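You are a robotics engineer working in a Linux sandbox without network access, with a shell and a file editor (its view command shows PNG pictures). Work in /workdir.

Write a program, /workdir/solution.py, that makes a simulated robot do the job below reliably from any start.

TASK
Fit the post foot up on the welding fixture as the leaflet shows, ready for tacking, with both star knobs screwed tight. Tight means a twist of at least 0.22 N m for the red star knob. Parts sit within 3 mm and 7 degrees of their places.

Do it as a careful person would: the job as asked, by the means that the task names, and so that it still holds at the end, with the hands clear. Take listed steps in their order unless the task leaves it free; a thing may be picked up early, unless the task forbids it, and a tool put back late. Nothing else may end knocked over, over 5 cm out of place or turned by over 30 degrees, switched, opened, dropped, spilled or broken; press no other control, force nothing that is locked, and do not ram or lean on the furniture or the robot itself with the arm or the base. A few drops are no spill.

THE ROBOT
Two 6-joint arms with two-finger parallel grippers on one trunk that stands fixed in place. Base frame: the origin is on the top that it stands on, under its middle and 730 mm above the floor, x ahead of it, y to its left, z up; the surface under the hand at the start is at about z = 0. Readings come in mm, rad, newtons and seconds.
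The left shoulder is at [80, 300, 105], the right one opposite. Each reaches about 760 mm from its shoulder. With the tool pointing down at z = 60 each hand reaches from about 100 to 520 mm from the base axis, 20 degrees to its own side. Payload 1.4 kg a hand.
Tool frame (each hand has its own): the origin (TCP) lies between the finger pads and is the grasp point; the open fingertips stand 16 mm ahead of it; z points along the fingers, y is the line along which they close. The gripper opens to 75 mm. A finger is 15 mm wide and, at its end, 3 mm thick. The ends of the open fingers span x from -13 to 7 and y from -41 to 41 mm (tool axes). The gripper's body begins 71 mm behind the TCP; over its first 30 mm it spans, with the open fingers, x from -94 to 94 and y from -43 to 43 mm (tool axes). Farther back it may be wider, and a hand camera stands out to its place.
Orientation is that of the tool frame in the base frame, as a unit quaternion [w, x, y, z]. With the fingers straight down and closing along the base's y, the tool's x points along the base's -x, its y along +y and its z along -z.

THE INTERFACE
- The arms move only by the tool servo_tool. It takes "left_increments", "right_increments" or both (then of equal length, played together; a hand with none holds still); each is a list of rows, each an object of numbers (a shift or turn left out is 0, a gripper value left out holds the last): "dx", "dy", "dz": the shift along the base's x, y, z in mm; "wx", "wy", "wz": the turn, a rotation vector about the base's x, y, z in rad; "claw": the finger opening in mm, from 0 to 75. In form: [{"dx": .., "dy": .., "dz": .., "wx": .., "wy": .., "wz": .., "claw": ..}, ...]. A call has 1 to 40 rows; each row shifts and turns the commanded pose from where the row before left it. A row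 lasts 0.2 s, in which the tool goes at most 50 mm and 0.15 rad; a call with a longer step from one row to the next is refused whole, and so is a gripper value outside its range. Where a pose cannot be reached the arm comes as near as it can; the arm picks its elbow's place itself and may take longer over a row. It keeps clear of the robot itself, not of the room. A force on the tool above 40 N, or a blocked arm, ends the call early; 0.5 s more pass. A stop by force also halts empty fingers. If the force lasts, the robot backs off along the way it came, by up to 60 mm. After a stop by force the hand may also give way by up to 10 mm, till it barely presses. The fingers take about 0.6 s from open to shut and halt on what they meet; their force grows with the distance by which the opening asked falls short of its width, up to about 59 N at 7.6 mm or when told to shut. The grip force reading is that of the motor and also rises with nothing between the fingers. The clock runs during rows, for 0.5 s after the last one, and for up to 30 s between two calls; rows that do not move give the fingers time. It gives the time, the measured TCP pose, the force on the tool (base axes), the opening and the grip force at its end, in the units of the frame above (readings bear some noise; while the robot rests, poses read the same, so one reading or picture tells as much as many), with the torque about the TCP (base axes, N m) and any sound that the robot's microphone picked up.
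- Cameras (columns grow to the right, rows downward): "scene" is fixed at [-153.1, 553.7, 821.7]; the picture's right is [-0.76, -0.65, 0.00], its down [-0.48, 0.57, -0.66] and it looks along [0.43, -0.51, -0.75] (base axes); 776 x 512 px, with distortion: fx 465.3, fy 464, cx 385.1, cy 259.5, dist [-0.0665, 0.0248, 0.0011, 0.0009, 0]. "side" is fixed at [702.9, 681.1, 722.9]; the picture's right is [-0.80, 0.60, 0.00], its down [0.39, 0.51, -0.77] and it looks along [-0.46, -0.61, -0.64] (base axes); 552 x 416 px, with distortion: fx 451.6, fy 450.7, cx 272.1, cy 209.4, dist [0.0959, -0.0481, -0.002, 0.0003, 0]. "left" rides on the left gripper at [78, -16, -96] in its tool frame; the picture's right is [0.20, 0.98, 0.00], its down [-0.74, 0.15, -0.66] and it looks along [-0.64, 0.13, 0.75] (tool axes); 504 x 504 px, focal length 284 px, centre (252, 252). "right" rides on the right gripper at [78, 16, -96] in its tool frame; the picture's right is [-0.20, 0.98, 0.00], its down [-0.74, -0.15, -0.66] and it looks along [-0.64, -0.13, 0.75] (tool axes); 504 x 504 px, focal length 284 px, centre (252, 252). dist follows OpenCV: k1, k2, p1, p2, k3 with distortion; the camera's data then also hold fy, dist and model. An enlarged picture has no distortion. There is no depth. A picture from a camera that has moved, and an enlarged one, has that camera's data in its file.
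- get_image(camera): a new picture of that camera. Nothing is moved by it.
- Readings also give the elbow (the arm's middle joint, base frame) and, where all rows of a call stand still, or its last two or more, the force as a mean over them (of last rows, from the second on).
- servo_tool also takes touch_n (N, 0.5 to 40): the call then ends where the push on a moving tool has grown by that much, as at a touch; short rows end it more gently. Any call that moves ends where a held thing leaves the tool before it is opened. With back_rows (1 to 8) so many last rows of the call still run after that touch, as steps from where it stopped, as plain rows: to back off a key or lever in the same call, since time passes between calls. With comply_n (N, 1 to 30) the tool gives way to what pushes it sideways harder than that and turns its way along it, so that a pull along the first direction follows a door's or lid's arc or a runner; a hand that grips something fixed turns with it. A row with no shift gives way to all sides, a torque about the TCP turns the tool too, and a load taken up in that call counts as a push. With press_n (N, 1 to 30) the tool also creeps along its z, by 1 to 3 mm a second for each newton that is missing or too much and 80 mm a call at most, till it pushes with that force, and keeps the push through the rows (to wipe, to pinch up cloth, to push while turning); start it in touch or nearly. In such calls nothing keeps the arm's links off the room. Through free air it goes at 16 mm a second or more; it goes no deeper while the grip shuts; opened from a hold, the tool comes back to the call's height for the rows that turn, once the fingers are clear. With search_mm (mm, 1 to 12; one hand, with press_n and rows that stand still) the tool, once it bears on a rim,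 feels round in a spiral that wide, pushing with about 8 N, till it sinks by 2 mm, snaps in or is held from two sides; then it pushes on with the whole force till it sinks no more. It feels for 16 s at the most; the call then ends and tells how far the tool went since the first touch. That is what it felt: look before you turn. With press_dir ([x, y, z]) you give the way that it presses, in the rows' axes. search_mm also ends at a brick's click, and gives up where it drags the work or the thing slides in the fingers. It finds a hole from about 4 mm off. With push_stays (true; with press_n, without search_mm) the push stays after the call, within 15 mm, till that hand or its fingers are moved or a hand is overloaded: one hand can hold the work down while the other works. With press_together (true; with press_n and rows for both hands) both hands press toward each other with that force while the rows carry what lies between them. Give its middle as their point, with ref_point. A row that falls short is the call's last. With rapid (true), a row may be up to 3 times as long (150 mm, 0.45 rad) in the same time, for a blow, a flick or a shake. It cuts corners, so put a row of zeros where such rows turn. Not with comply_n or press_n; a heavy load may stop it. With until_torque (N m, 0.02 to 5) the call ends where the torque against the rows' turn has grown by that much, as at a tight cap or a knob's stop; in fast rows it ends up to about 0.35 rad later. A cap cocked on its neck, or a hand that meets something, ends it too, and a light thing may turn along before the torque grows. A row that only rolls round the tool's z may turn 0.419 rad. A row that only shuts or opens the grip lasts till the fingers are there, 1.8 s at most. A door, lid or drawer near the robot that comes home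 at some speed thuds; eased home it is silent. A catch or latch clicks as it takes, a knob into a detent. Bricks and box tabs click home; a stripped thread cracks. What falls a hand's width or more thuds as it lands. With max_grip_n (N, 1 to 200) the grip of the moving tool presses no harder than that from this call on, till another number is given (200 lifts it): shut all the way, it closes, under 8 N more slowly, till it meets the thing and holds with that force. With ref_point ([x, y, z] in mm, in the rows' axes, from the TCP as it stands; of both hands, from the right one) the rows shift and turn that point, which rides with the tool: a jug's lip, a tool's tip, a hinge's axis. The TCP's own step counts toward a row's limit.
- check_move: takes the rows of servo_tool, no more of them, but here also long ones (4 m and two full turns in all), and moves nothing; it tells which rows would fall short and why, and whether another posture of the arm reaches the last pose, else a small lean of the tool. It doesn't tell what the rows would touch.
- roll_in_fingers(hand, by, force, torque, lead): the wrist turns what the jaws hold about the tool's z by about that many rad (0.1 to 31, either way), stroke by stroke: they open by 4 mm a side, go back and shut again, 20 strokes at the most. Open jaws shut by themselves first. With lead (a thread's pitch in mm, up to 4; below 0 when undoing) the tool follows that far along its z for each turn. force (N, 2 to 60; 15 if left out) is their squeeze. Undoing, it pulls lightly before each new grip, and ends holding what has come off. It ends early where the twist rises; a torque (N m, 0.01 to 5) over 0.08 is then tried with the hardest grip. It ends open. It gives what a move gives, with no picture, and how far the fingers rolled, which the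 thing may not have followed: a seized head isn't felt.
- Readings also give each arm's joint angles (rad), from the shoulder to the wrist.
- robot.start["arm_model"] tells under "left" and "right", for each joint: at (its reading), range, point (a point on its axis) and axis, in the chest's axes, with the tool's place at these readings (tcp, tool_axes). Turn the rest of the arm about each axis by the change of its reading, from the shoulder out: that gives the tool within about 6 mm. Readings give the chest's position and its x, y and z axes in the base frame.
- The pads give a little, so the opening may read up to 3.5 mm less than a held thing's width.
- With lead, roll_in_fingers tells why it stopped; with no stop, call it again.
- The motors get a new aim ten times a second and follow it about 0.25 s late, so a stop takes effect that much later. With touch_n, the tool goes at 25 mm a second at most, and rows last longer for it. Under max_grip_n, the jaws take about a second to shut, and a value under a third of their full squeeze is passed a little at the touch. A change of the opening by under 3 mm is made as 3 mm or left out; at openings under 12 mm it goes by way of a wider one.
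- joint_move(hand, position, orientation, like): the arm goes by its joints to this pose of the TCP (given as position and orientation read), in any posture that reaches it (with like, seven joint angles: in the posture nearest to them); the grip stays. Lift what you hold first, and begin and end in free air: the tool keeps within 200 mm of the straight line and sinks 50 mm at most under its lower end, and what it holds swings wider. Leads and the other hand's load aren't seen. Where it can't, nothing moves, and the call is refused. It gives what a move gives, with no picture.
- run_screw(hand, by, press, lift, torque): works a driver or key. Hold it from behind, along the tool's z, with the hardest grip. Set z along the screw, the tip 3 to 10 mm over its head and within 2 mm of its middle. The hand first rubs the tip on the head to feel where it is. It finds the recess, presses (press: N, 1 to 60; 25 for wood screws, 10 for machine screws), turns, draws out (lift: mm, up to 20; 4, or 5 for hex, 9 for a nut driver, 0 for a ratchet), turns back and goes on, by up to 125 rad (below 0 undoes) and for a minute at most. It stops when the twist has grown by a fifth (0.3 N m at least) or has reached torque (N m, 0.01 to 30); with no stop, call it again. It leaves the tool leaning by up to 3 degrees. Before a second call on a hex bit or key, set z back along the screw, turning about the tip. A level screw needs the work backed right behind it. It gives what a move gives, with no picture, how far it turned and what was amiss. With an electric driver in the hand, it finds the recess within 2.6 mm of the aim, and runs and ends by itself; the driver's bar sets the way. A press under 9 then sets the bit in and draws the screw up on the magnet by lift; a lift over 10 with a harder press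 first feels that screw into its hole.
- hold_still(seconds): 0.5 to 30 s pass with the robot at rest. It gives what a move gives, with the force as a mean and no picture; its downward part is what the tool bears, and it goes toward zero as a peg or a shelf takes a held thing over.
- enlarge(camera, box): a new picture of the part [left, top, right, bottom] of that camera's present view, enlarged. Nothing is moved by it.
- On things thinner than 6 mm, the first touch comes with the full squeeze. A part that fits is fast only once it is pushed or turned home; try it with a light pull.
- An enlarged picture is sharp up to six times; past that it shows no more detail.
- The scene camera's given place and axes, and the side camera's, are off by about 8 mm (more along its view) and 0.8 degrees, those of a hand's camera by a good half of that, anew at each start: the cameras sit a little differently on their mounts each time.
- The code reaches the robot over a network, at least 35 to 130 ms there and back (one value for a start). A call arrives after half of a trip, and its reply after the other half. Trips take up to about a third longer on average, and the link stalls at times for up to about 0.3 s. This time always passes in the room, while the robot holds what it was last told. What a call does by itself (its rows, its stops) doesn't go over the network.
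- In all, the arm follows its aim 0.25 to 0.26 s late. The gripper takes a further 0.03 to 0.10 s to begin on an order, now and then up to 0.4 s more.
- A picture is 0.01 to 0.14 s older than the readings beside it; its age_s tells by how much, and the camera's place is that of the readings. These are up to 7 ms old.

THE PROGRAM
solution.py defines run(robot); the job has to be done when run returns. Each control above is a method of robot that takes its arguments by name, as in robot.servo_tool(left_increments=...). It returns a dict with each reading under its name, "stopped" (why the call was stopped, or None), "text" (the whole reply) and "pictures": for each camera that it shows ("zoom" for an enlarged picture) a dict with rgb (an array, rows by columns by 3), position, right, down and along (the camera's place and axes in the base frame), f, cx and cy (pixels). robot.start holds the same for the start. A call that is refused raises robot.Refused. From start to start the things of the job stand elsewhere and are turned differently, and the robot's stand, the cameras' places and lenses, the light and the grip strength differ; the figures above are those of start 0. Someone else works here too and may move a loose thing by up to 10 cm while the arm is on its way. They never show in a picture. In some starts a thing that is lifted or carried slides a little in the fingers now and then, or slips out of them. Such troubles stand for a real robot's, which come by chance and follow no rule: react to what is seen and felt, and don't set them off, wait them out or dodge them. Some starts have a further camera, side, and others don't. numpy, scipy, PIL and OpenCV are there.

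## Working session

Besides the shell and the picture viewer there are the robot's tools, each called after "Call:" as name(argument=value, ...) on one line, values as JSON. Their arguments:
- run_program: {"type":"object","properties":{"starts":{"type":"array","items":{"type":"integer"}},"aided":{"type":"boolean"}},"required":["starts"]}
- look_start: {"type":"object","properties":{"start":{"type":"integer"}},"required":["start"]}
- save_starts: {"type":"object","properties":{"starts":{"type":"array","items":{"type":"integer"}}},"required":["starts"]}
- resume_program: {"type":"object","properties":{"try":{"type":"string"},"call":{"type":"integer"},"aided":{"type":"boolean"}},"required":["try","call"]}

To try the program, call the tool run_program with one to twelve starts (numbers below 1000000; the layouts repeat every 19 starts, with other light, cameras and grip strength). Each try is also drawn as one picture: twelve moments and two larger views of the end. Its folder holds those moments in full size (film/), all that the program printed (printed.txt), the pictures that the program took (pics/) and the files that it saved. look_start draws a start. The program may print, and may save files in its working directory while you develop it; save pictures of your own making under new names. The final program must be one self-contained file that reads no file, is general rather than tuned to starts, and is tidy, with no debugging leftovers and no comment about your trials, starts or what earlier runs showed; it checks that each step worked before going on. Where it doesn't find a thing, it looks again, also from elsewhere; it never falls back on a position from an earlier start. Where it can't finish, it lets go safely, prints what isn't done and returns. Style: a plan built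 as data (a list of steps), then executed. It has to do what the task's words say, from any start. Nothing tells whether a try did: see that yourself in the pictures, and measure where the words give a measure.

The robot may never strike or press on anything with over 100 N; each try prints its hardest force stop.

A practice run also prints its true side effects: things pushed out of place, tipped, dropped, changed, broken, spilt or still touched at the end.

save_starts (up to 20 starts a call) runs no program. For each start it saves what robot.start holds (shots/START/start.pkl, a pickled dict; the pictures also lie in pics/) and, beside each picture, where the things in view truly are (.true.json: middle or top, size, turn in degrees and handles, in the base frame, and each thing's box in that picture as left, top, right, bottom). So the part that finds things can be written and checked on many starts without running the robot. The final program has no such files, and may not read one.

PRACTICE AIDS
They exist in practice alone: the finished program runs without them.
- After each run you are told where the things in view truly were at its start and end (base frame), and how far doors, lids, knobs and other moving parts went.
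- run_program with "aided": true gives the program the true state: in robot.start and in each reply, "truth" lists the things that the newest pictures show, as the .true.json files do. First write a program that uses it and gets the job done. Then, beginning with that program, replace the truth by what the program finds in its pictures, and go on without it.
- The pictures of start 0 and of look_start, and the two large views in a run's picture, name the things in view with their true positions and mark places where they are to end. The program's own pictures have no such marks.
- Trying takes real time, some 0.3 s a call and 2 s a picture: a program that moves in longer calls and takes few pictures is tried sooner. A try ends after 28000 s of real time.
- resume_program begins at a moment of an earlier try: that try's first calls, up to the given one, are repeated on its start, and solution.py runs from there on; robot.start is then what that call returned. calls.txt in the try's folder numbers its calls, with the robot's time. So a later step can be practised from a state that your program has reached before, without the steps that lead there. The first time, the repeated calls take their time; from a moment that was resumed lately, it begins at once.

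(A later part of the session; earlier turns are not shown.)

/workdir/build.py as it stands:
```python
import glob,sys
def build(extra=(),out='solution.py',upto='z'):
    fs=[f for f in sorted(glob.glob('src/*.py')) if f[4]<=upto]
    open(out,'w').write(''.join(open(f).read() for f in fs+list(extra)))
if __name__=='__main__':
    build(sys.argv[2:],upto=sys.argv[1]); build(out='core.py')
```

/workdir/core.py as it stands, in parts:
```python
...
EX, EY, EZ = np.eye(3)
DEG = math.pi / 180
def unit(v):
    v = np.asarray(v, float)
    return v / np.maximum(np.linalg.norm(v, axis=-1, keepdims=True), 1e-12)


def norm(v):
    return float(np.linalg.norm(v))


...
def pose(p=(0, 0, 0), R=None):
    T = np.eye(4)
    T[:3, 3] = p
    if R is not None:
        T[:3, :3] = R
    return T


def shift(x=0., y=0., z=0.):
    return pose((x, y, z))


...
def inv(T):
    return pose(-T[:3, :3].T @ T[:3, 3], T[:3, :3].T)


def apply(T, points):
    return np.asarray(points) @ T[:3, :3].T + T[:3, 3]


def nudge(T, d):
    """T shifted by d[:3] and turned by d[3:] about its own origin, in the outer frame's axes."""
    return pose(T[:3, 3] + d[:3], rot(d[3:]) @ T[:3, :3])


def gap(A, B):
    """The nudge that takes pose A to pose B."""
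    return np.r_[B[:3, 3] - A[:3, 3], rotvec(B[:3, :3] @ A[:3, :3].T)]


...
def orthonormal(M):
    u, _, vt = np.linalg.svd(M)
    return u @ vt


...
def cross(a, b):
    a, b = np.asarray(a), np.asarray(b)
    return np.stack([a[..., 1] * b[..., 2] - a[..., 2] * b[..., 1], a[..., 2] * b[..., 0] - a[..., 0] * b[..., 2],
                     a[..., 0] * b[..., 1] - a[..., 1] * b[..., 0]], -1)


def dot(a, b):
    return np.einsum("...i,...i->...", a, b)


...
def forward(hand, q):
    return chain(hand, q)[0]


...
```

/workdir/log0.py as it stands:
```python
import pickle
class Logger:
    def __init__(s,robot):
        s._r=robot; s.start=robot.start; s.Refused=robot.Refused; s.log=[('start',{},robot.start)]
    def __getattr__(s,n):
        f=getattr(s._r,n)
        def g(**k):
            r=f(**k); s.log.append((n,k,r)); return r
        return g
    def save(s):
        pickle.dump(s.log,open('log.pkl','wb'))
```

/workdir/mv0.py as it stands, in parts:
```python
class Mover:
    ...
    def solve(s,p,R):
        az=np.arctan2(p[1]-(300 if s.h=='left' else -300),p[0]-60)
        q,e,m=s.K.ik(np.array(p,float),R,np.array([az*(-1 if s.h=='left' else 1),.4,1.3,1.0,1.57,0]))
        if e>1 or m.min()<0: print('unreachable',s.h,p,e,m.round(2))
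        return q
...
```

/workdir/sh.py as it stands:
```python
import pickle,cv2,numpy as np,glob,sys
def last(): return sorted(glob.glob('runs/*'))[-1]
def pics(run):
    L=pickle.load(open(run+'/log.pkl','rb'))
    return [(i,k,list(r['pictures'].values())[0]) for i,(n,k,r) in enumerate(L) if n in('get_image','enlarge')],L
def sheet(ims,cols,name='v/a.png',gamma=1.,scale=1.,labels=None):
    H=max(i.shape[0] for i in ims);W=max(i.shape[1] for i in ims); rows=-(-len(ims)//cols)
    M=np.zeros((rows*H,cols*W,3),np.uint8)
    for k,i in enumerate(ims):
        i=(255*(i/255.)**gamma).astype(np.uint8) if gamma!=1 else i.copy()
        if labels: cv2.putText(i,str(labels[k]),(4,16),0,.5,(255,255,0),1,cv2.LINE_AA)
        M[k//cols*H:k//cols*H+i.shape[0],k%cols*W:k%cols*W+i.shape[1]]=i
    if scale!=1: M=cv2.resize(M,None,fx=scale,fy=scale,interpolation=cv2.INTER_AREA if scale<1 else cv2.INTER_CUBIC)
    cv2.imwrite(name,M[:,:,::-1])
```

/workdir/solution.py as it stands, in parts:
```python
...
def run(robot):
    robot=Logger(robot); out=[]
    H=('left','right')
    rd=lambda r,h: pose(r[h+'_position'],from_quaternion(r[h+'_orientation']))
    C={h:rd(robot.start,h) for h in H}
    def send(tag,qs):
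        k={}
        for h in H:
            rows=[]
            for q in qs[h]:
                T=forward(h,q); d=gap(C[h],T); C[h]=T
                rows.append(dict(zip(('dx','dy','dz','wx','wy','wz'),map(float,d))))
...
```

Call:
run_program(starts=[5], aided=true)

```text
start 5: the program ran to its end; ended at 200 s after 126 calls; force stops 0; side effects: none; picture: runs/012_start5/film.png
truly, at the start (base frame, mm): slotted sole plate middle [420.0, -420.0, 18.0], turned -90.0 degrees; crown plate middle [420.0, -560.0, 17.0], turned -90.0 degrees; socket pipe middle [473.0, -139.0, 43.0], turned -96.0 degrees; rest bar middle [381.0, 300.0, 14.0], turned 54.0 degrees; locating pin middle [96.0, 95.0, 24.0], turned -121.0 degrees; heel post middle [276.0, 325.0, 21.0], turned -127.0 degrees; clamp strap middle [421.0, 196.0, 10.0], turned -8.0 degrees; gusset plate middle [272.0, -579.0, 31.0], turned -90.0 degrees; cheek plate middle [272.0, -430.0, 40.0], turned -90.0 degrees; web plate middle [272.0, -508.0, 36.0], turned -90.0 degrees; rest bar middle [110.0, 26.0, 14.0], turned -116.0 degrees; locating pin middle [88.0, -106.0, 24.0], turned 78.0 degrees; heel post middle [443.0, -76.0, 21.0], turned 58.0 degrees; clamp strap middle [487.0, 6.0, 6.0], turned -78.0 degrees; gusset plate middle [328.0, -579.0, 31.0], turned -90.0 degrees; cheek plate middle [328.0, -430.0, 40.0], turned -90.0 degrees
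truly, at the end (base frame, mm): slotted sole plate middle [420.0, -420.0, 18.0], turned -90.0 degrees; crown plate middle [420.0, -560.0, 17.0], turned -90.0 degrees; socket pipe middle [473.0, -139.0, 43.0], turned -96.0 degrees; rest bar middle [381.0, 300.0, 14.0], turned 54.0 degrees; locating pin middle [96.0, 95.0, 24.0], turned -121.0 degrees; heel post middle [276.0, 325.0, 21.0], turned -127.0 degrees; clamp strap middle [421.0, 196.0, 10.0], turned -8.0 degrees; cheek plate middle [272.0, -430.0, 40.0], turned -90.0 degrees; web plate middle [272.0, -508.0, 36.0], turned -90.0 degrees; rest bar middle [110.0, 26.0, 14.0], turned -116.0 degrees; locating pin middle [88.0, -106.0, 24.0], turned 78.0 degrees; heel post middle [443.0, -76.0, 21.0], turned 58.0 degrees; clamp strap middle [487.0, 6.0, 6.0], turned -78.0 degrees; cheek plate middle [328.0, -430.0, 40.0], turned -90.0 degrees; web plate middle [328.0, -508.0, 36.0], turned -90.0 degrees; red star knob middle [557.0, 55.0, 12.0], turned 141.0 degrees
```

```bash
cd /workdir; python3 - <<'E'
from sh import *
from core import *
np.set_printoptions(linewidth=200,suppress=True)
O=pickle.load(open(last()+'/out.pkl','rb'))
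for tag in ('rep','shift','dith','dith2','zero'):
    for h in ('left','right'):
        e=np.array([o[1][h][1]-o[1][h][0] for o in O if o[0]==tag])*1000
        p=np.array([forward(h,o[1][h][1])[:3,3]-forward(h,o[1][h][0])[:3,3] for o in O if o[0]==tag])
        print(tag,h,e.mean(0).round(1),e.std(0).round(1),'tcp sd',p.std(0).round(2))
for tag in ('zero','one1','one0'):
    X=[o[1] for o in O if o[0]==tag]; print(tag)
    for x in X:
        h='right';print(((x[h][1]-X[0][h][1])*1000).round(1),forward(h,x[h][1])[:3,3].round(1),x[h][2],x[h][3],x.get('cam',''))
E
```

```text
rep left [  1.  -12.   10.8  -7.1 -10.9  -8.1] [0.9 2.9 2.8 2.6 0.9 2.2] tcp sd [0.53 0.25 0.46]
rep right [ -7.4 -18.2  17.2  -4.3 -16.   -9.5] [2.  1.8 2.8 2.4 1.6 2.4] tcp sd [0.43 0.63 0.41]
shift left [ -2.8  -8.4   3.2  -4.9 -10.7  -9.2] [2.5 4.1 5.9 3.7 1.9 2.6] tcp sd [0.73 0.86 0.46]
shift right [ -4.5 -18.5  13.   -0.3 -14.9  -6.2] [2.8 3.5 4.1 2.2 2.5 3.3] tcp sd [0.47 0.93 0.55]
dith left [ -2.6  12.5 -14.4   4.9  -0.    3.5] [1.  2.6 3.7 2.3 0.9 1.6] tcp sd [0.48 0.37 1.07]
dith right [  5.    2.5 -10.   13.3   1.    8.1] [1.3 2.1 1.9 2.2 1.2 2.5] tcp sd [0.29 0.34 0.42]
dith2 left [ -2.8  13.  -13.6   4.    0.9   1.5] [1.3 1.8 2.1 1.2 0.7 0.9] tcp sd [0.43 0.29 0.62]
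dith2 right [  2.4   5.  -13.9  13.6   0.8   6.7] [1.1 2.6 2.  1.3 0.8 1.1] tcp sd [0.46 0.19 0.37]
zero left [ -0.7  14.4 -16.8   3.7   2.7   3.4] [0.5 0.6 1.2 0.8 0.3 0.5] tcp sd [0.22 0.04 0.18]
zero right [  4.1   5.6 -13.2  12.    1.1   4.2] [0.3 0.4 1.1 0.6 0.3 0.2] tcp sd [0.16 0.08 0.25]
zero
[0. 0. 0. 0. 0. 0.] [ 299.6 -197.3  111.5] [-1.0, -0.4, -0.9] [0.0, -0.04, 0.01] 
[-0.1  0.3 -0.8  0.4  0.  -0.1] [ 299.7 -197.3  111.6] [-0.7, -0.1, -0.9] [0.01, 0.0, 0.03] 
[-0.2  0.7 -1.5  0.9  0.  -0.2] [ 299.8 -197.3  111.7] [-0.3, -0.3, -1.0] [0.02, -0.01, 0.02] 
[ 0.3 -0.6 -0.9 -0.4  0.7  0.3] [ 299.9 -197.2  111.8] [-0.4, -0.4, 0.9] [0.0, -0.01, 0.01] 
[ 0.2 -0.3 -1.7  0.1  0.7  0.2] [ 300.  -197.2  111.9] [-0.3, 0.4, -1.4] [0.0, -0.06, -0.03] 
[ 0.2 -0.3 -2.4  0.8  0.7  0.2] [ 300.  -197.2  112.1] [-0.5, 0.2, -0.9] [0.01, -0.02, -0.01] 
[ 0.5 -0.2 -2.9  1.3  0.7  0.5] [ 300.  -197.1  112.2] [0.0, 0.0, 0.4] [-0.01, -0.06, -0.02] 
[ 0.4  0.2 -3.3  1.3  0.7  0.4] [ 300.1 -197.1  112.2] [-0.9, 0.3, -0.9] [-0.01, -0.01, -0.03] 
one1
[0. 0. 0. 0. 0. 0.] [ 300.4 -197.3  111.9] [-0.7, -0.1, -0.2] [-0.01, 0.03, 0.03] 
[-1.8 -0.5  1.  -1.2 -1.8 -1.8] [ 300.5 -197.5  111.8] [-0.7, 0.0, -0.1] [-0.01, -0.02, 0.02] 
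[-1.8 -0.5  1.3 -1.6 -1.8 -1.8] [ 300.5 -197.5  111.7] [0.0, -0.1, 0.6] [0.0, -0.01, 0.03] 
[-1.8 -0.5  1.3 -1.6 -1.8 -1.8] [ 300.5 -197.5  111.7] [-0.1, -0.2, 0.2] [-0.01, 0.0, 0.01] 
[ 0.2 -0.6  2.3 -1.7 -0.   0.2] [ 300.2 -197.3  111.5] [-0.2, -0.8, 1.1] [0.0, 0.01, 0.01] 
[ 0.8 -0.4  2.  -1.6  0.  -1.2] [ 300.2 -197.2  111.5] [-1.8, 0.7, 0.4] [0.02, 0.02, 0.01] 
[-0.6 -0.1  2.2 -2.   0.  -0.6] [ 300.4 -197.5  111.4] [-0.4, -0.6, 0.8] [0.02, 0.0, -0.01] 
[-1.6 10.7  1.6 -0.4 -2.2 -1.6] [ 300.2 -197.5  109. ] [-1.2, 0.1, -0.3] [0.02, 0.04, 0.0] 
[-0.9 10.7  2.1 -0.8 -2.3 -0.9] [ 300.1 -197.3  108.9] [-0.5, -0.1, 0.1] [-0.01, -0.02, -0.02] [ 223.4 -179.1  205.5]
[-0.6 10.8  1.9 -0.8 -2.3 -0.6] [ 300.1 -197.2  108.9] [-0.7, 0.5, -0.6] [0.02, -0.05, 0.01] [ 223.3 -179.   205.5]
[ 0.3 11.2  1.9 -1.1 -2.3 -1.7] [ 300.1 -197.   108.8] [-0.1, 0.1, 1.3] [0.03, 0.02, 0.0] [ 223.3 -178.9  205.4]
[ 0.3 11.2  1.9 -1.1 -2.3 -1.7] [ 300.1 -197.   108.8] [-0.8, 0.0, -0.8] [0.02, 0.01, -0.01] [ 223.4 -178.9  205.4]
[-0.1 23.8  1.8 -0.3 -0.8  0. ] [ 300.1 -197.3  105.8] [-1.2, 0.2, -0.3] [0.01, -0.04, 0.0] [ 224.5 -178.9  203.4]
[-0.4 23.7  2.3 -0.8 -0.8 -0.3] [ 300.1 -197.4  105.7] [-1.9, -0.1, -0.6] [0.0, -0.02, -0.01] [ 224.5 -179.   203.4]
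[ 0.2 24.   2.  -0.7 -0.8  0.3] [ 300.1 -197.2  105.7] [-0.5, 0.2, -0.7] [0.02, -0.04, 0.03] [ 224.5 -178.9  203.4]
[ 0.8 24.2  1.7 -0.7 -0.8 -1.1] [ 300.1 -197.1  105.7] [-0.6, 0.4, -0.1] [-0.01, -0.01, 0.0] [ 224.5 -178.8  203.4]
[-1.  24.3  1.6 -0.7 -0.8 -0.8] [ 300.3 -197.5  105.7] [-0.7, 0.0, -0.6] [0.0, 0.0, -0.01] [ 224.7 -179.1  203.4]
[ 0.8 24.4  3.1 -2.2 -0.8 -1.1] [ 300.1 -197.1  105.3] [-1.2, 0.1, -0.2] [-0.02, 0.05, -0.02] [ 224.6 -178.7  203. ]
[-0.6 24.2  3.3 -2.3 -0.8 -0.4] [ 300.2 -197.4  105.3] [-0.5, 0.0, 0.9] [-0.01, -0.01, 0.03] [ 224.7 -178.9  203. ]
[ 0.2 34.   3.  -0.9 -0.6  0.5] [ 299.9 -197.3  103.1] [-2.0, -0.6, -0.5] [-0.04, 0.01, 0.04] [ 225.3 -178.5  201.3]
one0
[0. 0. 0. 0. 0. 0.] [ 299.8 -197.2  103.2] [-0.8, -1.6, 0.1] [-0.01, 0.01, -0.02] 
[0. 0. 0. 0. 0. 0.] [ 299.8 -197.2  103.2] [-0.5, -0.5, -0.2] [-0.04, -0.01, -0.02] 
[ 0.3  0.1 -0.2  0.  -0.   0.3] [ 299.8 -197.1  103.2] [-1.1, -0.7, 0.6] [-0.01, -0.01, 0.01] 
[ 0.3  0.1 -0.2  0.  -0.   0.3] [ 299.8 -197.1  103.2] [-1.1, -0.5, -0.2] [-0.01, -0.01, 0.0] 
[ 1.9  0.4 -0.5  0.1 -0.  -0.1] [ 299.7 -196.7  103.2] [-1.5, 0.2, 0.4] [0.01, 0.0, 0.0] 
[ 1.9  0.4 -0.5  0.1 -0.  -0.1] [ 299.7 -196.7  103.2] [-0.3, -0.6, -0.4] [-0.02, 0.04, 0.0] 
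[ 2.9  0.4 -0.5  0.1 -0.  -1.1] [ 299.6 -196.5  103.2] [-0.8, -1.5, -0.6] [0.02, -0.01, -0.01] 
[ 1.9 -0.2 -0.2 -0.3 -1.9 -2.1] [ 299.6 -196.5  103.3] [-0.8, -0.8, -0.5] [-0.01, -0.03, -0.02] 
[ 2.2 -0.1  0.  -0.7 -1.9 -1.8] [ 299.6 -196.4  103.2] [-0.9, -0.3, 0.6] [-0.02, -0.05, 0.0] 
[ 2.1  0.3 -0.4 -0.6 -1.9 -1.9] [ 299.7 -196.4  103.2] [-1.1, -0.3, 0.5] [0.0, -0.01, -0.01] 
[ 2.4  0.4 -0.9 -0.2 -1.9 -1.6] [ 299.7 -196.3  103.3] [-0.9, -0.1, -0.6] [0.02, -0.02, -0.02] 
[ 2.8  0.2 -0.6 -0.2 -1.9 -1.2] [ 299.6 -196.2  103.3] [-1.3, -1.0, -0.4] [0.0, -0.03, -0.04] 
[ 2.8  0.2 -0.6 -0.2 -1.9 -1.2] [ 299.6 -196.2  103.3] [-0.4, -0.8, -0.1] [0.02, -0.03, -0.02] 
[ 3.3  0.8 -1.3 -0.1 -1.9 -2.7] [ 299.7 -196.1  103.3] [-0.3, -1.0, -0.1] [-0.02, 0.01, 0.0] 
[ 3.4  0.4 -0.9 -0.2 -1.9 -2.6] [ 299.6 -196.1  103.3] [-0.9, -0.3, -0.3] [-0.04, -0.03, -0.01] 
[ 4.   0.7 -1.2 -0.1 -1.9 -2. ] [ 299.6 -195.9  103.3] [-0.1, -0.6, 0.8] [0.04, -0.01, 0.02] 
[ 4.   0.7 -1.2 -0.1 -1.9 -2. ] [ 299.6 -195.9  103.3] [-0.2, 0.1, 0.8] [-0.02, -0.03, -0.01] 
[ 9.3  0.8 -0.5 -0.3 -0.2 -2.7] [ 299.  -195.   103.1] [-1.9, -0.3, -0.8] [0.03, -0.04, -0.04] 
[ 9.6  0.9 -0.6 -0.2 -0.2 -2.4] [ 299.  -194.9  103.1] [-0.8, -1.4, -0.4] [0.01, -0.01, 0.04] 
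[11.8  3.   0.2 -0.5  0.9 -0.2] [ 298.7 -194.5  102.4] [-1.8, -1.7, -0.1] [-0.02, -0.03, 0.01] 
```

```bash
cd /workdir; python3 - <<'E'
from sh import *
from core import *
np.set_printoptions(linewidth=200,suppress=True)
O=pickle.load(open(last()+'/out.pkl','rb'))
for o in O[:48]:
    print(o[0],*[str((gap(forward(h,o[1][h][0]),forward(h,o[1][h][1]))*[1,1,1,1000,1000,1000]).round(1)) for h in ('left','right')])
E
```

```text
go [ 0.2  0.5 -3.   2.  22.  -8. ] [-0.1 -0.9 -0.5  2.  26.   2. ]
still [ 0.3  0.3 -3.1  2.  22.  -6. ] [ 0.2 -0.6 -1.   6.  22.  -0. ]
still [ 0.2  0.3 -3.1  4.  22.  -6. ] [ 0.1 -0.6 -1.   4.  22.  -0. ]
still [ 0.1  0.3 -3.1  4.  22.  -6. ] [ 0.  -0.5 -1.   4.  22.   0. ]
rep [ -0.9   2.5   1.1   5.8 -14.    8.2] [-3.1 -2.4  0.2 17.4 -1.3  0.2]
rep [ -1.1   2.2   1.4   7.8 -12.   12.2] [-2.7 -1.5  0.8 15.4 -3.2  4.2]
rep [ -0.2   1.8   0.8   7.8 -10.    8.2] [-3.4 -1.1  0.5 17.4  0.7  2.2]
rep [ 0.2  2.2  0.7  5.8 -9.9 12.2] [-2.9 -0.5  1.5 17.4  0.7  2.2]
rep [ -0.1   2.    0.4   5.8 -10.    8.2] [-3.5 -0.7  1.2 15.4  0.7  0.2]
rep [  0.1   1.8   1.3   5.8 -13.9  10.2] [-3.2 -0.3  0.2 19.4  0.7  2.2]
rep [  0.4   2.4   0.9   5.8 -12.    6.2] [-3.1 -0.1  0.9 17.4  2.7  0.1]
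rep [  0.5   1.8  -0.    7.8 -10.    6.2] [-4.  -0.8  0.9 15.4  0.7  0.2]
rep [  0.5   1.8   0.2   5.8 -16.    8.2] [-3.9 -0.5  1.  19.4  0.7  2.2]
rep [  0.2   2.    0.2   5.8 -13.9  10.2] [-3.9 -0.9  1.2 15.4  0.8  6.2]
shift [  0.2   1.9   1.    6.3 -11.3  12.2] [-4.2 -0.4  2.1 20.7 -1.8  4.1]
shift [ -0.4   1.5   0.7   6.9 -12.6  14.2] [-3.9 -1.6  1.2 11.9 -0.4  2.2]
shift [ -0.3   1.5   1.5   5.3 -13.9   8.2] [-3.5 -0.6  1.6 15.2 -3.   2.1]
shift [  0.7   0.2   1.2   1.8 -13.2   6.2] [-3.3 -0.5  2.6 18.5 -1.6  4.1]
shift [  2.1   0.3   0.5   2.3 -16.6   6.2] [-3.3 -1.1  1.2 11.8  1.8  0.1]
shift [ -0.    0.7   1.6   4.8 -13.9   4.1] [-3.9 -0.9  2.4 19.1 -0.8  0. ]
shift [  0.7  -0.1   1.1   7.4 -11.2  10.1] [-3.3 -0.5  2.7 18.4 -1.3  2. ]
shift [  0.5  -0.1   1.4   3.9 -16.5   6.1] [-3.5 -0.2  2.2 17.7 -1.9 -2. ]
shift [  1.6  -0.5   1.1   8.3 -15.8   4. ] [-3.4  1.3  1.9 17.   1.5 -0. ]
shift [  1.4  -0.7   2.    4.9 -11.2   2. ] [-4.1  1.3  1.  16.3  1.   1.9]
shift [  0.8  -0.7   1.9   7.4 -10.5   2. ] [-3.7  0.3  1.8 11.6  0.5  1.9]
shift [  0.5  -0.3   2.    7.9 -17.8  -0. ] [-2.4  1.2  2.3 14.9  1.9  1.9]
dith [ 1.1 -1.7 -0.9  1.8  4.1 -6.1] [-0.7  1.7  1.9 -2.6  6.8 -4.1]
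dith [ 1.6 -1.  -2.2  3.8  4.  -8.1] [-0.7  1.3  2.  -2.6  0.8 -2.1]
dith [ 2.7 -1.5  1.4 -0.2  0.1 -6.1] [-1.   1.1  1.8 -4.6  6.8 -2.1]
dith [ 2.4 -1.8 -1.7  3.8  6.  -8.1] [-1.4  1.6  1.7 -2.6  2.8 -6.1]
dith [ 2.  -1.1 -0.4 -0.2  2.1 -6.1] [-1.2  1.2  1.4 -4.6  6.8 -2.1]
dith [ 2.2 -1.7  0.7 -0.2  0.1 -6.1] [-0.7  1.6  2.1 -4.6  2.8 -4.1]
dith [ 1.3 -1.5 -1.1  1.8  6.1 -4.1] [-0.8  1.1  1.7 -2.6  6.8 -2.1]
dith [ 1.6 -2.4  0.1 -0.2  2.1 -6.1] [-1.4  0.5  2.7 -2.6  6.8 -2.1]
dith [ 1.6 -1.4 -0.4  1.8  2.1 -6.1] [-1.   0.9  2.  -2.6  4.8 -0.1]
dith [ 1.6 -1.6  0.6 -0.2  0.1 -4.1] [-1.4  1.1  2.8 -0.6  4.8 -6.1]
dith2 [ 1.5 -1.5  0.3 -0.2  2.1 -4.1] [-0.9  1.   2.8 -0.6  2.8 -6.1]
dith2 [ 1.2 -1.7  0.2 -0.2  2.1 -4.1] [-0.4  1.1  2.8 -0.6  0.8 -4.1]
dith2 [ 1.6 -1.9 -1.3  1.8  4.1 -4.1] [ 0.4  0.6  2.1 -2.6  4.8 -6.1]
dith2 [ 1.2 -2.5 -1.5  1.8  4.1 -6.1] [ 0.6  1.   2.1 -2.6  2.8 -4.1]
dith2 [ 1.6 -2.1 -1.1  1.8  4.1 -4.1] [ 0.1  0.7  2.3 -2.6  6.8 -4.1]
dith2 [ 1.6 -1.5 -1.2  1.8  4.1 -4.1] [ 0.5  0.9  2.1 -2.6  4.8 -4.1]
dith2 [ 2.7 -1.6 -0.  -0.2  2.1 -4.1] [ 0.5  0.7  2.2 -2.6  2.8 -4.1]
dith2 [ 1.9 -2.  -0.9 -0.2  4.1 -4.1] [ 0.3  1.1  2.2 -2.6  4.8 -4.1]
dith2 [ 1.9 -1.9 -0.9 -0.2  4.1 -4.1] [ 0.4  0.6  2.3 -2.6  4.8 -6.1]
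dith2 [ 2.2 -1.8 -0.9 -0.2  4.1 -4.1] [-0.2  1.   1.4 -4.6  4.8 -0.1]
zero [ 2.3 -1.9 -0.8 -0.2  4.1 -4.1] [-0.1  1.1  1.5 -2.6  4.8 -0.1]
zero [ 2.4 -1.9 -0.7 -2.2  2.1 -4.1] [-0.   1.1  1.6 -2.6  4.8 -0.1]
```

```bash
cd /workdir
cat > src/c_shape.py <<'E'


# ---------------------------------------------------------------- solid models

def rectangle(width, depth, x=0., y=0.):
    return np.array([[-1, -1], [1, -1], [1, 1], [-1, 1]]) * [width / 2, depth / 2] + [x, y]


def circle(radius, x=0., y=0., sides=24):
    a = (np.arange(sides) + .5) * 2 * math.pi / sides
    return np.c_[x + radius * np.cos(a), y + radius * np.sin(a)]


def mirrored(half):
    """An anticlockwise outline from its right half, listed from the bottom up."""
    half = np.array(half, float)
    return np.r_[half, half[::-1] * [-1, 1]]


class Shape:
    """A rigid thing: points along its edges to match with pictures, convex pieces for hiding and collision."""

    def __init__(self, spacing=1.5):
        self.spacing, self.lines, self.cones, self.pieces = spacing, [], [], []

    def line(self, a, b, face_a, face_b):
        count = max(1, int(norm(b - a) / self.spacing + .37))
        points = a + np.outer((np.arange(count) + .5) / count, b - a)
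        self.lines.append(np.c_[points, np.tile(np.r_[(b - a) / count, face_a, face_b], (count, 1))])

    def rim(self, outline, z, up, frame=np.eye(4), hole=False):
        points, R = apply(frame, np.c_[outline, np.full(len(outline), z)]), frame[:3, :3]
        for a, b in zip(points, np.roll(points, -1, 0)):
            self.line(a, b, R[:, 2] * up, unit(cross(b - a, R[:, 2])) * (-1 if hole else 1))

    def piece(self, outline, z0, z1, frame=np.eye(4)):
        self.pieces.append(apply(frame, [(x, y, z) for x, y in outline for z in (z0, z1)]))

    def prism(self, outline, z0, z1, holes=(), pieces=None, frame=np.eye(4)):
        for z, up in ((z0, -1), (z1, 1)):
            self.rim(outline, z, up, frame)
            for hole in holes:
                self.rim(hole, z, up, frame, hole=True)
        sides = unit(np.roll(outline, -1, 0) - outline)
        outward = np.c_[sides[:, 1], -sides[:, 0], np.zeros(len(sides))] @ frame[:3, :3].T
        for i, (x, y) in enumerate(outline):
            if sides[i - 1, 0] * sides[i, 1] - sides[i - 1, 1] * sides[i, 0] > .45:
                self.line(*apply(frame, [(x, y, z0), (x, y, z1)]), outward[i - 1], outward[i])
        for part in [outline] if pieces is None else pieces:
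            self.piece(part, z0, z1, frame)
        return self

    def lathe(self, profile, x=0., y=0.):
        """A convex turned piece; its profile is (radius, z) from the bottom up."""
        profile = np.array(profile, float)
        steps = np.diff(np.r_[[[0, profile[0, 1]]], profile, [[0, profile[-1, 1]]]], axis=0)
        faces = unit(np.c_[steps[:, 1], -steps[:, 0]])
        for (r, z), below, above in zip(profile, faces, faces[1:]):
            count = max(8, int(2 * math.pi * r / self.spacing + .37))
            out = np.c_[circle(1, sides=count), np.zeros(count)]
            self.lines.append(np.c_[out * r + [x, y, z], cross(EZ, out) * 2 * math.pi * r / count,
                                    out * below[0] + EZ * below[1], out * above[0] + EZ * above[1]])
        self.cones += [(x, y, *a, *b) for a, b in zip(profile, profile[1:])]
        self.pieces.append(np.array([(u, v, z) for r, z in profile for u, v in circle(r, x, y, 12)]))
        return self

    def finish(self):
        self.samples = np.concatenate(self.lines) if self.lines else np.zeros((0, 12))
        hulls = [np.unique(ConvexHull(p).equations.round(4), axis=0) for p in self.pieces]
        self.planes = np.concatenate(hulls)
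        self.starts = np.cumsum([0] + [len(h) for h in hulls[:-1]])
        self.corners = np.concatenate(self.pieces)
        self.low, self.high = self.corners.min(0), self.corners.max(0)
        self.middle = (self.low + self.high) / 2
        self.radius = np.linalg.norm(self.corners - self.middle, axis=1).max()
        return self

    def edges(self, eye):
        """Edge points facing the eye: place, step along the edge, outward direction, and whether on the outline."""
        P, step, a, b = np.split(self.samples, 4, axis=1)
        sight = unit(eye - P)
        fa, fb = dot(a, sight), dot(b, sight)
        seen = np.maximum(fa, fb) > .03
        rows = [np.c_[P, step, unit(a + b), np.minimum(fa, fb) < .03][seen]]
        for x, y, r0, z0, r1, z1 in self.cones:
            toward, slope = eye[:2] - [x, y], (r1 - r0) / (z1 - z0)
            cosine = (r0 + slope * (eye[2] - z0)) / max(norm(toward), 1e-6)
            if abs(cosine) < 1:
                count = max(1, int((z1 - z0) / self.spacing + .37))
                for angle in math.atan2(toward[1], toward[0]) + math.acos(cosine) * np.array([1, -1]):
                    out = np.array([math.cos(angle), math.sin(angle), 0])
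                    along = (out * (r1 - r0) + EZ * (z1 - z0)) / count
                    points = out * r0 + [x, y, z0] + np.outer(np.arange(count) + .5, along)
                    rows.append(np.c_[points, np.tile(np.r_[along, unit(out - EZ * slope), 1], (count, 1))])
        return np.concatenate(rows)

    def distance(self, points):
        """About how far the points are outside; below zero inside."""
        heights = points @ self.planes[:, :3].T + self.planes[:, 3]
        return np.maximum.reduceat(heights, self.starts, axis=-1).min(-1)

    def hides(self, points, eye, margin=0.):
        """Which points the eye cannot see for this shape, grown by the margin."""
        ray = points - eye
        t = np.clip(ray @ (self.middle - eye) / dot(ray, ray), 0, 1)
        near = np.linalg.norm(eye + ray * t[:, None] - self.middle, axis=1) < self.radius + 2 * margin + 1
        hidden = np.zeros(len(points), bool)
        if near.any():
            start = (points[near] @ self.planes[:, :3].T + self.planes[:, 3] - margin).astype(np.float32)
            end = (self.planes[:, :3] @ eye + self.planes[:, 3] - margin).astype(np.float32)
            t = start / (start - end + 1e-9)
            enter = np.where(start > 0, np.where(end > 0, 2, t), 0)
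            leave = np.where((end > 0) & (start <= 0), t, 1)
            hidden[near] = (np.maximum.reduceat(enter, self.starts, axis=1)
                            < np.minimum.reduceat(leave, self.starts, axis=1)).any(1)
        return hidden
E
cat > src/e_vision.py <<'E'


# ---------------------------------------------------------------- pictures and model fitting

def sample(image, uv):
    """The image's values at pixel places of any shape."""
    flat = uv.reshape(-1, 2).astype(np.float32)
    count = len(flat)
    grid = np.zeros((count // 1024 + 1, 1024, 2), np.float32)
    grid.reshape(-1, 2)[:count] = flat
    values = cv2.remap(image, grid, None, cv2.INTER_LINEAR, borderMode=cv2.BORDER_CONSTANT, borderValue=0)
    return values.reshape(-1, *image.shape[2:])[:count].reshape(uv.shape[:-1] + image.shape[2:])


class View:
    """One picture with its lens, the camera's pose T, and the things in the way as (shape, pose, margin)."""

    def __init__(self, picture):
        self.rgb, self.f = np.ascontiguousarray(picture["rgb"], np.uint8), float(picture["f"])
        self.centre = np.array([picture["cx"], picture["cy"]], float) - .5
        if "dist" in picture:
            lens = np.array([[self.f, 0, self.centre[0]], [0, picture.get("fy", self.f), self.centre[1]], [0, 0, 1]])
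            even = np.array([[self.f, 0, self.centre[0]], [0, self.f, self.centre[1]], [0, 0, 1]])
            self.rgb = cv2.undistort(self.rgb, lens, np.array(picture["dist"], float), None, even)
        axes = np.array([picture["right"], picture["down"], picture["along"]], float).T
        self.told = pose(picture["position"], orthonormal(axes))
        self.T, self.size, self.blockers, self.cache = self.told, np.array(self.rgb.shape[1::-1]), [], {}

    @property
    def eye(self):
        return self.T[:3, 3]

    def pixels(self, points):
        local = (points - self.eye) @ self.T[:3, :3]
        return local[..., :2] / np.maximum(local[..., 2:], 1e-3) * self.f + self.centre

    def rays(self, uv):
        flat = (np.asarray(uv, float) - self.centre) / self.f
        return unit(np.concatenate([flat, np.ones_like(flat[..., :1])], -1) @ self.T[:3, :3].T)

    def on_level(self, uv, z):
        rays = self.rays(uv)
        return self.eye + rays * (z - self.eye[2]) / np.minimum(rays[..., 2:], -1e-3)

    def scale(self, point):
        """Pixels to the millimetre at this point."""
        return self.f / max((point - self.eye) @ self.T[:3, 2], 1.)

    def covers(self, points, border=3):
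        uv = self.pixels(points)
        return ((uv > border) & (uv < self.size - 1 - border)).all(-1)

    def sees(self, points, blockers=None):
        seen = self.covers(points)
        for shape, T, margin in self.blockers if blockers is None else blockers:
            if seen.any():
                back = inv(T)
                seen[seen] = ~shape.hides(apply(back, points[seen]), apply(back, self.eye), margin)
        return seen

    def slopes(self):
        """Gradients of brightness and two colour differences, in units of the least that counts as an edge."""
        if "slopes" not in self.cache:
            tone = cv2.LUT(self.rgb, (255 * ((np.arange(256) + 6) / 261) ** .7).astype(np.float32))
            mix = np.array([[.33, .34, .33], [.45, -.45, 0], [.25, .25, -.5]], np.float32)
            tone = cv2.GaussianBlur(cv2.transform(tone, mix), (0, 0), .9)
            gx, gy = cv2.Sobel(tone, -1, 1, 0, scale=.125), cv2.Sobel(tone, -1, 0, 1, scale=.125)
            floor = max(.9, 3.2 * float(np.percentile(np.linalg.norm(gx[::3, ::3], axis=2), 40)))
            self.cache["slopes"] = gx / floor, gy / floor
        return self.cache["slopes"]

    def grain(self, blur):
        """Each pixel's edge direction as a doubled angle, about 1 long on a clear edge, smeared by blur."""
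        key = ("grain", round(2 * math.log2(max(blur, .7))))
        if key not in self.cache:
            gx, gy = self.slopes()
            xx, yy, xy = dot(gx, gx), dot(gy, gy), dot(gx, gy)
            energy = xx + yy
            around = cv2.GaussianBlur(energy, (0, 0), 2)
            field = np.dstack([xx - yy, 2 * xy]) / (.5 * energy + .7 * around + 1.2)[..., None]
            sigma = 2 ** (key[1] / 2)
            self.cache[key] = cv2.GaussianBlur(field, (0, 0), sigma) * math.hypot(1, sigma / 1.6)
        return self.cache[key]

    def peaks(self, uv, normals, reach):
        """Edges across each normal within reach pixels: their offsets, and weights from 0 to 1."""
        steps = np.arange(-math.ceil(reach) - 1, math.ceil(reach) + 1.5)
        places = uv[:, None] + normals[:, None] * steps[:, None]
        gx, gy = (sample(g, places) for g in self.slopes())
        nx, ny = normals[:, 0, None, None], normals[:, 1, None, None]
        across, along = np.linalg.norm(gx * nx + gy * ny, axis=2), np.linalg.norm(gx * ny - gy * nx, axis=2)
        before, here, after = across[:, :-2], across[:, 1:-1], across[:, 2:]
        strength = np.maximum(here - 1.3 * along[:, 1:-1], 0) * (here >= before) * (here > after)
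        offsets = steps[1:-1] + np.clip(.5 * (before - after) / np.minimum(before - 2 * here + after, -1e-6), -.5, .5)
        return offsets, strength ** 2 / (strength ** 2 + 1.) * (strength > .35)


class Outline:
    """The edges of a group of shapes that one view shows, in the frame of the pose T that carries the group."""

    def __init__(self, view, group, T, most=700):
        self.view, rows = view, []
        for shape, place in group:
            whole = T @ place
            edges = shape.edges(apply(inv(whole), view.eye))
            edges = edges[view.covers(apply(whole, edges[:, :3]))]
            R = place[:3, :3].T
            rows.append(np.c_[apply(place, edges[:, :3]), edges[:, 3:6] @ R, edges[:, 6:9] @ R, edges[:, 9]])
        rows = np.concatenate(rows)
        stride = len(rows) // (2 * most) + 1
        rows = rows[::stride]
        own = [(shape, T @ place, 0.) for shape, place in group]
        rows = rows[view.sees(apply(T, rows[:, :3] + .35 * rows[:, 6:9]), own + view.blockers)]
        self.points, self.steps, self.outward, self.outer = rows[:, :3], rows[:, 3:6], rows[:, 6:9], rows[:, 9] > 0
        self.stride = stride

    def project(self, T):
        """Pixel places, normals and lengths of the edge points."""
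        uv = self.view.pixels(apply(T, self.points))
        along = (self.view.pixels(apply(T, self.points + .1 * self.steps)) - uv) * 10
        length = np.linalg.norm(along, axis=1) + 1e-9
        return uv, np.c_[along[:, 1], -along[:, 0]] / length[:, None], np.minimum(length * self.stride, 15)

    def jacobian(self, T, normals):
        """How far each point moves along its normal for a nudge of T."""
        view, points = self.view, apply(T, self.points)
        local = (points - view.eye) @ view.T[:3, :3]
        push = np.c_[normals, -dot(normals, local[:, :2]) / local[:, 2]] * view.f / local[:, 2:] @ view.T[:3, :3].T
        return np.c_[push, cross(points - T[:3, 3], push)]

    def scores(self, T, nudges, blur):
        """How well the edges lie on the picture's for each of many nudges of T."""
        if not len(self.points):
            return np.zeros(len(nudges))
        uv, normals, length = self.project(T)
        pick = slice(None, None, len(uv) // 160 + 1)
        arms = self.points[pick] @ T[:3, :3].T
        swing = cross(nudges[:, None, 3:], arms)
        moved = arms + T[:3, 3] + nudges[:, None, :3] + swing + .5 * cross(nudges[:, None, 3:], swing)
        field = sample(self.view.grain(blur), self.view.pixels(moved))
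        nx, ny = normals[pick].T
        agreement = np.clip(field[..., 0] * (nx * nx - ny * ny) + field[..., 1] * 2 * nx * ny, -.3, 1)
        weight = length[pick] * np.where(self.outer[pick], 1, .7)
        return agreement @ weight / weight.sum()


class Fit:
    """A fitted pose T, the share of its edges found, their length in pixels, and the information on the pose."""

    def __init__(self, T, share=0., length=0., information=np.zeros((6, 6))):
        self.T, self.share, self.length, self.information = T, share, length, information


def spread(shift_mm, turn_degrees, R=np.eye(3)):
    """The covariance of a nudge, from its deviations along and about the axes R."""
    deviations = np.r_[np.ones(3) * shift_mm, np.ones(3) * turn_degrees * DEG]
    axes = np.kron(np.eye(2), R)
    return axes @ np.diag(deviations ** 2) @ axes.T


def refine(views, group, T, expected, covariance, reaches=(5, 3)):
    """Pull the pose T of a group of shapes onto the views' edges, held toward the expected pose."""
    prior, fit = np.linalg.inv(covariance), Fit(T)
    for round_, reach in enumerate(reaches):
        last = round_ == len(reaches) - 1
        found = []
        for view in views:
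            outline = Outline(view, group, T)
            if len(outline.points):
                uv, normals, length = outline.project(T)
                found.append((outline.jacobian(T, normals), length, *view.peaks(uv, normals, reach),
                              np.where(outline.outer, 1, .6)))
        if not found:
            return Fit(T)
        J, length, offsets, weights, worth = (np.concatenate(x) for x in zip(*found))
        d, pull = np.zeros(6), gap(T, expected)
        for width in np.geomspace(reach / 2, .7 if last else reach / 4, 6):
            miss = offsets - (J @ d)[:, None]
            likely = weights * np.exp(-.5 * (miss / width) ** 2)
            weight = likely.sum(1) / (likely.sum(1) + .25) * length / 30 / max(.45, width / 2) ** 2
            mean = (likely * miss).sum(1) / (likely.sum(1) + 1e-9)
            information = J.T @ (J * weight[:, None])
            d = d + np.linalg.solve(information + prior, J.T @ (weight * mean) + prior @ (pull - d))
        T = nudge(T, d)
        hit = (weights * np.exp(-.5 * ((offsets - (J @ d)[:, None]) / 1.2) ** 2)).max(1)
        fit = Fit(T, float(hit @ (length * worth) / (length @ worth)), float(hit @ length), information)
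    return fit


def surprise(T, expected, covariance):
    """The squared number of deviations by which T is off the expected pose."""
    d = gap(expected, T)
    return float(d @ np.linalg.solve(covariance, d))


NOISE = np.clip(np.random.default_rng(1).normal(size=(1500, 6)), -2.5, 2.5)


def locate(views, group, expected, covariance, tries=3):
    """Search round the expected pose as far as the covariance allows, then refine; the best fit."""
    outlines = [o for o in (Outline(view, group, expected) for view in views) if len(o.points) > 5]
    if not outlines:
        return Fit(expected)
    root = np.linalg.cholesky(covariance)
    motion = np.concatenate([o.jacobian(expected, o.project(expected)[1]) for o in outlines]) @ root
    _, sizes, modes = np.linalg.svd(motion / math.sqrt(len(motion)), full_matrices=False)
    seeds = [np.zeros(6)]
    if sizes[0] > 1.2:
        blur = max(1., np.prod(np.maximum(sizes[:3], 1)) ** (1 / 3) / 3.2)
        cloud = NOISE * 1.15 * np.where(sizes > .6 * blur, 1, 0)
        score = sum(o.scores(expected, cloud @ modes @ root.T, blur) for o in outlines) / len(outlines)
        score = score - .004 * dot(cloud, cloud)
        seeds = []
        for _ in range(tries):
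            best = cloud[np.argmax(score)]
            score = np.where(np.linalg.norm((cloud - best) * sizes, axis=1) < 1.6 * blur, -9, score)
            width = blur
            while width > 1.5:
                near = best + NOISE[:300] * np.minimum(width / np.maximum(sizes, 1e-6), .7) * .8
                width /= 2
                rating = sum(o.scores(expected, near @ modes @ root.T, width) for o in outlines) / len(outlines)
                best = near[np.argmax(rating - .004 * dot(near, near))]
            seeds.append(best @ modes @ root.T)
    fits = [refine(views, group, nudge(expected, seed), expected, covariance) for seed in seeds]
    return max(fits, key=lambda fit: fit.share - .004 * surprise(fit.T, expected, covariance))
E
cat > dbg.py <<'E'
from core import *
from sh import *
np.set_printoptions(linewidth=200,suppress=True)
def draw(view,items,scale=1.,gamma=.7,crop=None):
    im=(255*(view.rgb/255.)**gamma).astype(np.uint8)
    if scale!=1: im=cv2.resize(im,None,fx=scale,fy=scale,interpolation=cv2.INTER_CUBIC)
    allp=[]
    for it in items:
        g,T=it[:2]; g=[(g,np.eye(4))] if isinstance(g,Shape) else g
        o=Outline(view,g,T,5000)
        if not len(o.points): continue
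        uv,n,l=o.project(T); off,w=view.peaks(uv,n,2); hit=(w*np.exp(-.5*(off/1.2)**2)).max(1); allp.append(uv)
        for p,h in zip((uv+.5)*scale-.5,hit): cv2.circle(im,tuple(int(x) for x in np.round(p*16)),9,(it[2] if len(it)>2 else (0,255,0)) if h>.4 else (255,0,255),-1,cv2.LINE_AA,4)
    if crop and allp:
        p=np.concatenate(allp); c=(p.min(0)+p.max(0))/2*scale
        im=cv2.getRectSubPix(im,(crop,crop),tuple(float(int(x))+.5 for x in c))
    return im
def fmt(d): return str(np.r_[d[:3],np.degrees(d[3:])].round(2))
def fitdims(make,dims,free,obs,rounds=(4,3,2,2),sd=1.5):
    """obs: list of (view,T,cov). Fits named dims and each pose."""
    dims=dict(dims); Ts=[o[1] for o in obs]; d0=dict(dims)
    for reach in rounds:
        sh=make(**dims); var=[make(**{**dims,k:dims[k]+1e-3}) for k in free]
        n=len(free); N=n+6*len(obs); rows=[]
        for i,(v,T0,cov) in enumerate(obs):
            T=Ts[i]; eye=apply(inv(T),v.eye); E=sh.edges(eye)
            keep=v.sees(apply(T,E[:,:3]+.35*E[:,6:9]),[(sh,T,0.)]+v.blockers)
            o=Outline.__new__(Outline); o.view=v;o.points=E[keep,:3];o.steps=E[keep,3:6];o.stride=1
            uv,nr,l=o.project(T); J=np.zeros((len(uv),N)); J[:,n+6*i:n+6*i+6]=o.jacobian(T,nr)
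            for k,s2 in enumerate(var):
                E2=s2.edges(eye)
                if len(E2)==len(E): J[:,k]=dot(v.pixels(apply(T,E2[keep,:3]))-uv,nr)/1e-3
            rows.append((J,l,*v.peaks(uv,nr,reach)))
        J,l,off,w=(np.concatenate(x) for x in zip(*rows))
        P=np.zeros((N,N));pull=np.zeros(N);P[:n,:n]=np.eye(n)/sd**2; pull[:n]=[d0[k]-dims[k] for k in free]
        for i,(v,T0,cov) in enumerate(obs):
            s=slice(n+6*i,n+6*i+6);P[s,s]=np.linalg.inv(cov);pull[s]=gap(Ts[i],T0)
        d=np.zeros(N)
        for width in np.geomspace(reach/2,max(.7,reach/4),6):
            miss=off-(J@d)[:,None]; lk=w*np.exp(-.5*(miss/width)**2)
            wt=lk.sum(1)/(lk.sum(1)+.25)*l/30/.25; mean=(lk*miss).sum(1)/(lk.sum(1)+1e-9)
            H=J.T@(J*wt[:,None])+P; d+=np.linalg.solve(H,J.T@(wt*mean)+P@(pull-d))
        for k,name in enumerate(free): dims[name]+=d[k]
        Ts=[nudge(T,d[n+6*i:n+6*i+6]) for i,T in enumerate(Ts)]
    s=np.sqrt(np.diag(np.linalg.inv(H)))
    print(' '.join(f'{k}={dims[k]:.2f}({s[i]:.2f})' for i,k in enumerate(free)))
    return dims,Ts
E
python3 build.py z; cat > m1.py <<'E'
from dbg import *
import time
def fixture(W=150,L=330,h=24,t=12,rh=4.4,ro=8.7,rs=3.9,hs=50,ct=1.):
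    s=Shape(2.)
    s.prism(rectangle(W,L),-t,0)
    for i in range(-2,3):
        for j in range(-5,6):
            if i==0 and abs(j)==3: s.lathe([(rs,0),(rs,hs-2),(rs-ct,hs)],0,j*30); continue
            s.rim(circle(rh/.997,i*30,j*30,14),0,1,hole=True)
            if (abs(i),abs(j)) in((0,2),(0,4),(1,1)): s.rim(circle(ro/.998,i*30,j*30,24),0,1,hole=True)
    return s.finish()
if __name__=='__main__':
    obs=[];sh=fixture()
    P,L=pics('runs/007_start19'); D=pickle.load(open('runs/007_start19/pnp.pkl','rb'))
    for (i,k,p),d in list(zip(P,D))[::2]:
        if abs(d['r'][1]-8.7)>.4 or d['n']<600: continue
        v=View(p); v.T=pose(d['t'],d['R']); t=time.time()
        f=locate([v],[(sh,np.eye(4))],shift(300,-60,20),spread(3,1.5)); 
        if len(obs)<4: print(round(time.time()-t,2),round(f.share,2),fmt(gap(shift(300,-60,20),f.T)))
        obs.append((v,f.T,spread(5,3)))
    dims,Ts=fitdims(fixture,dict(W=150,L=330,h=24,t=12,rh=4.4,ro=8.7,rs=3.9,hs=50,ct=1.),['W','L','t','rh','ro','rs','hs'],obs,rounds=(9,7,5,4,3,2,2),sd=5)
    sheet([draw(obs[i][0],[(fixture(**dims),Ts[i])],1.8) for i in (0,len(obs)-3)],2)
E
python3 m1.py
```

```text
0.1 0.63 [-0.54 -0.82  1.24 -0.32 -0.7  -0.2 ]
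0.07 0.64 [ 0.64  0.04 -0.16  0.27 -0.4   0.12]
0.07 0.64 [-0.18  0.01  0.47  0.06 -0.88  0.05]
0.07 0.61 [-1.46 -0.75  3.13 -0.54 -0.36 -0.15]
W=155.83(0.06) L=336.29(0.10) t=16.61(0.14) rh=4.83(0.01) ro=4.94(0.04) rs=1.46(0.06) hs=47.62(0.35)
```

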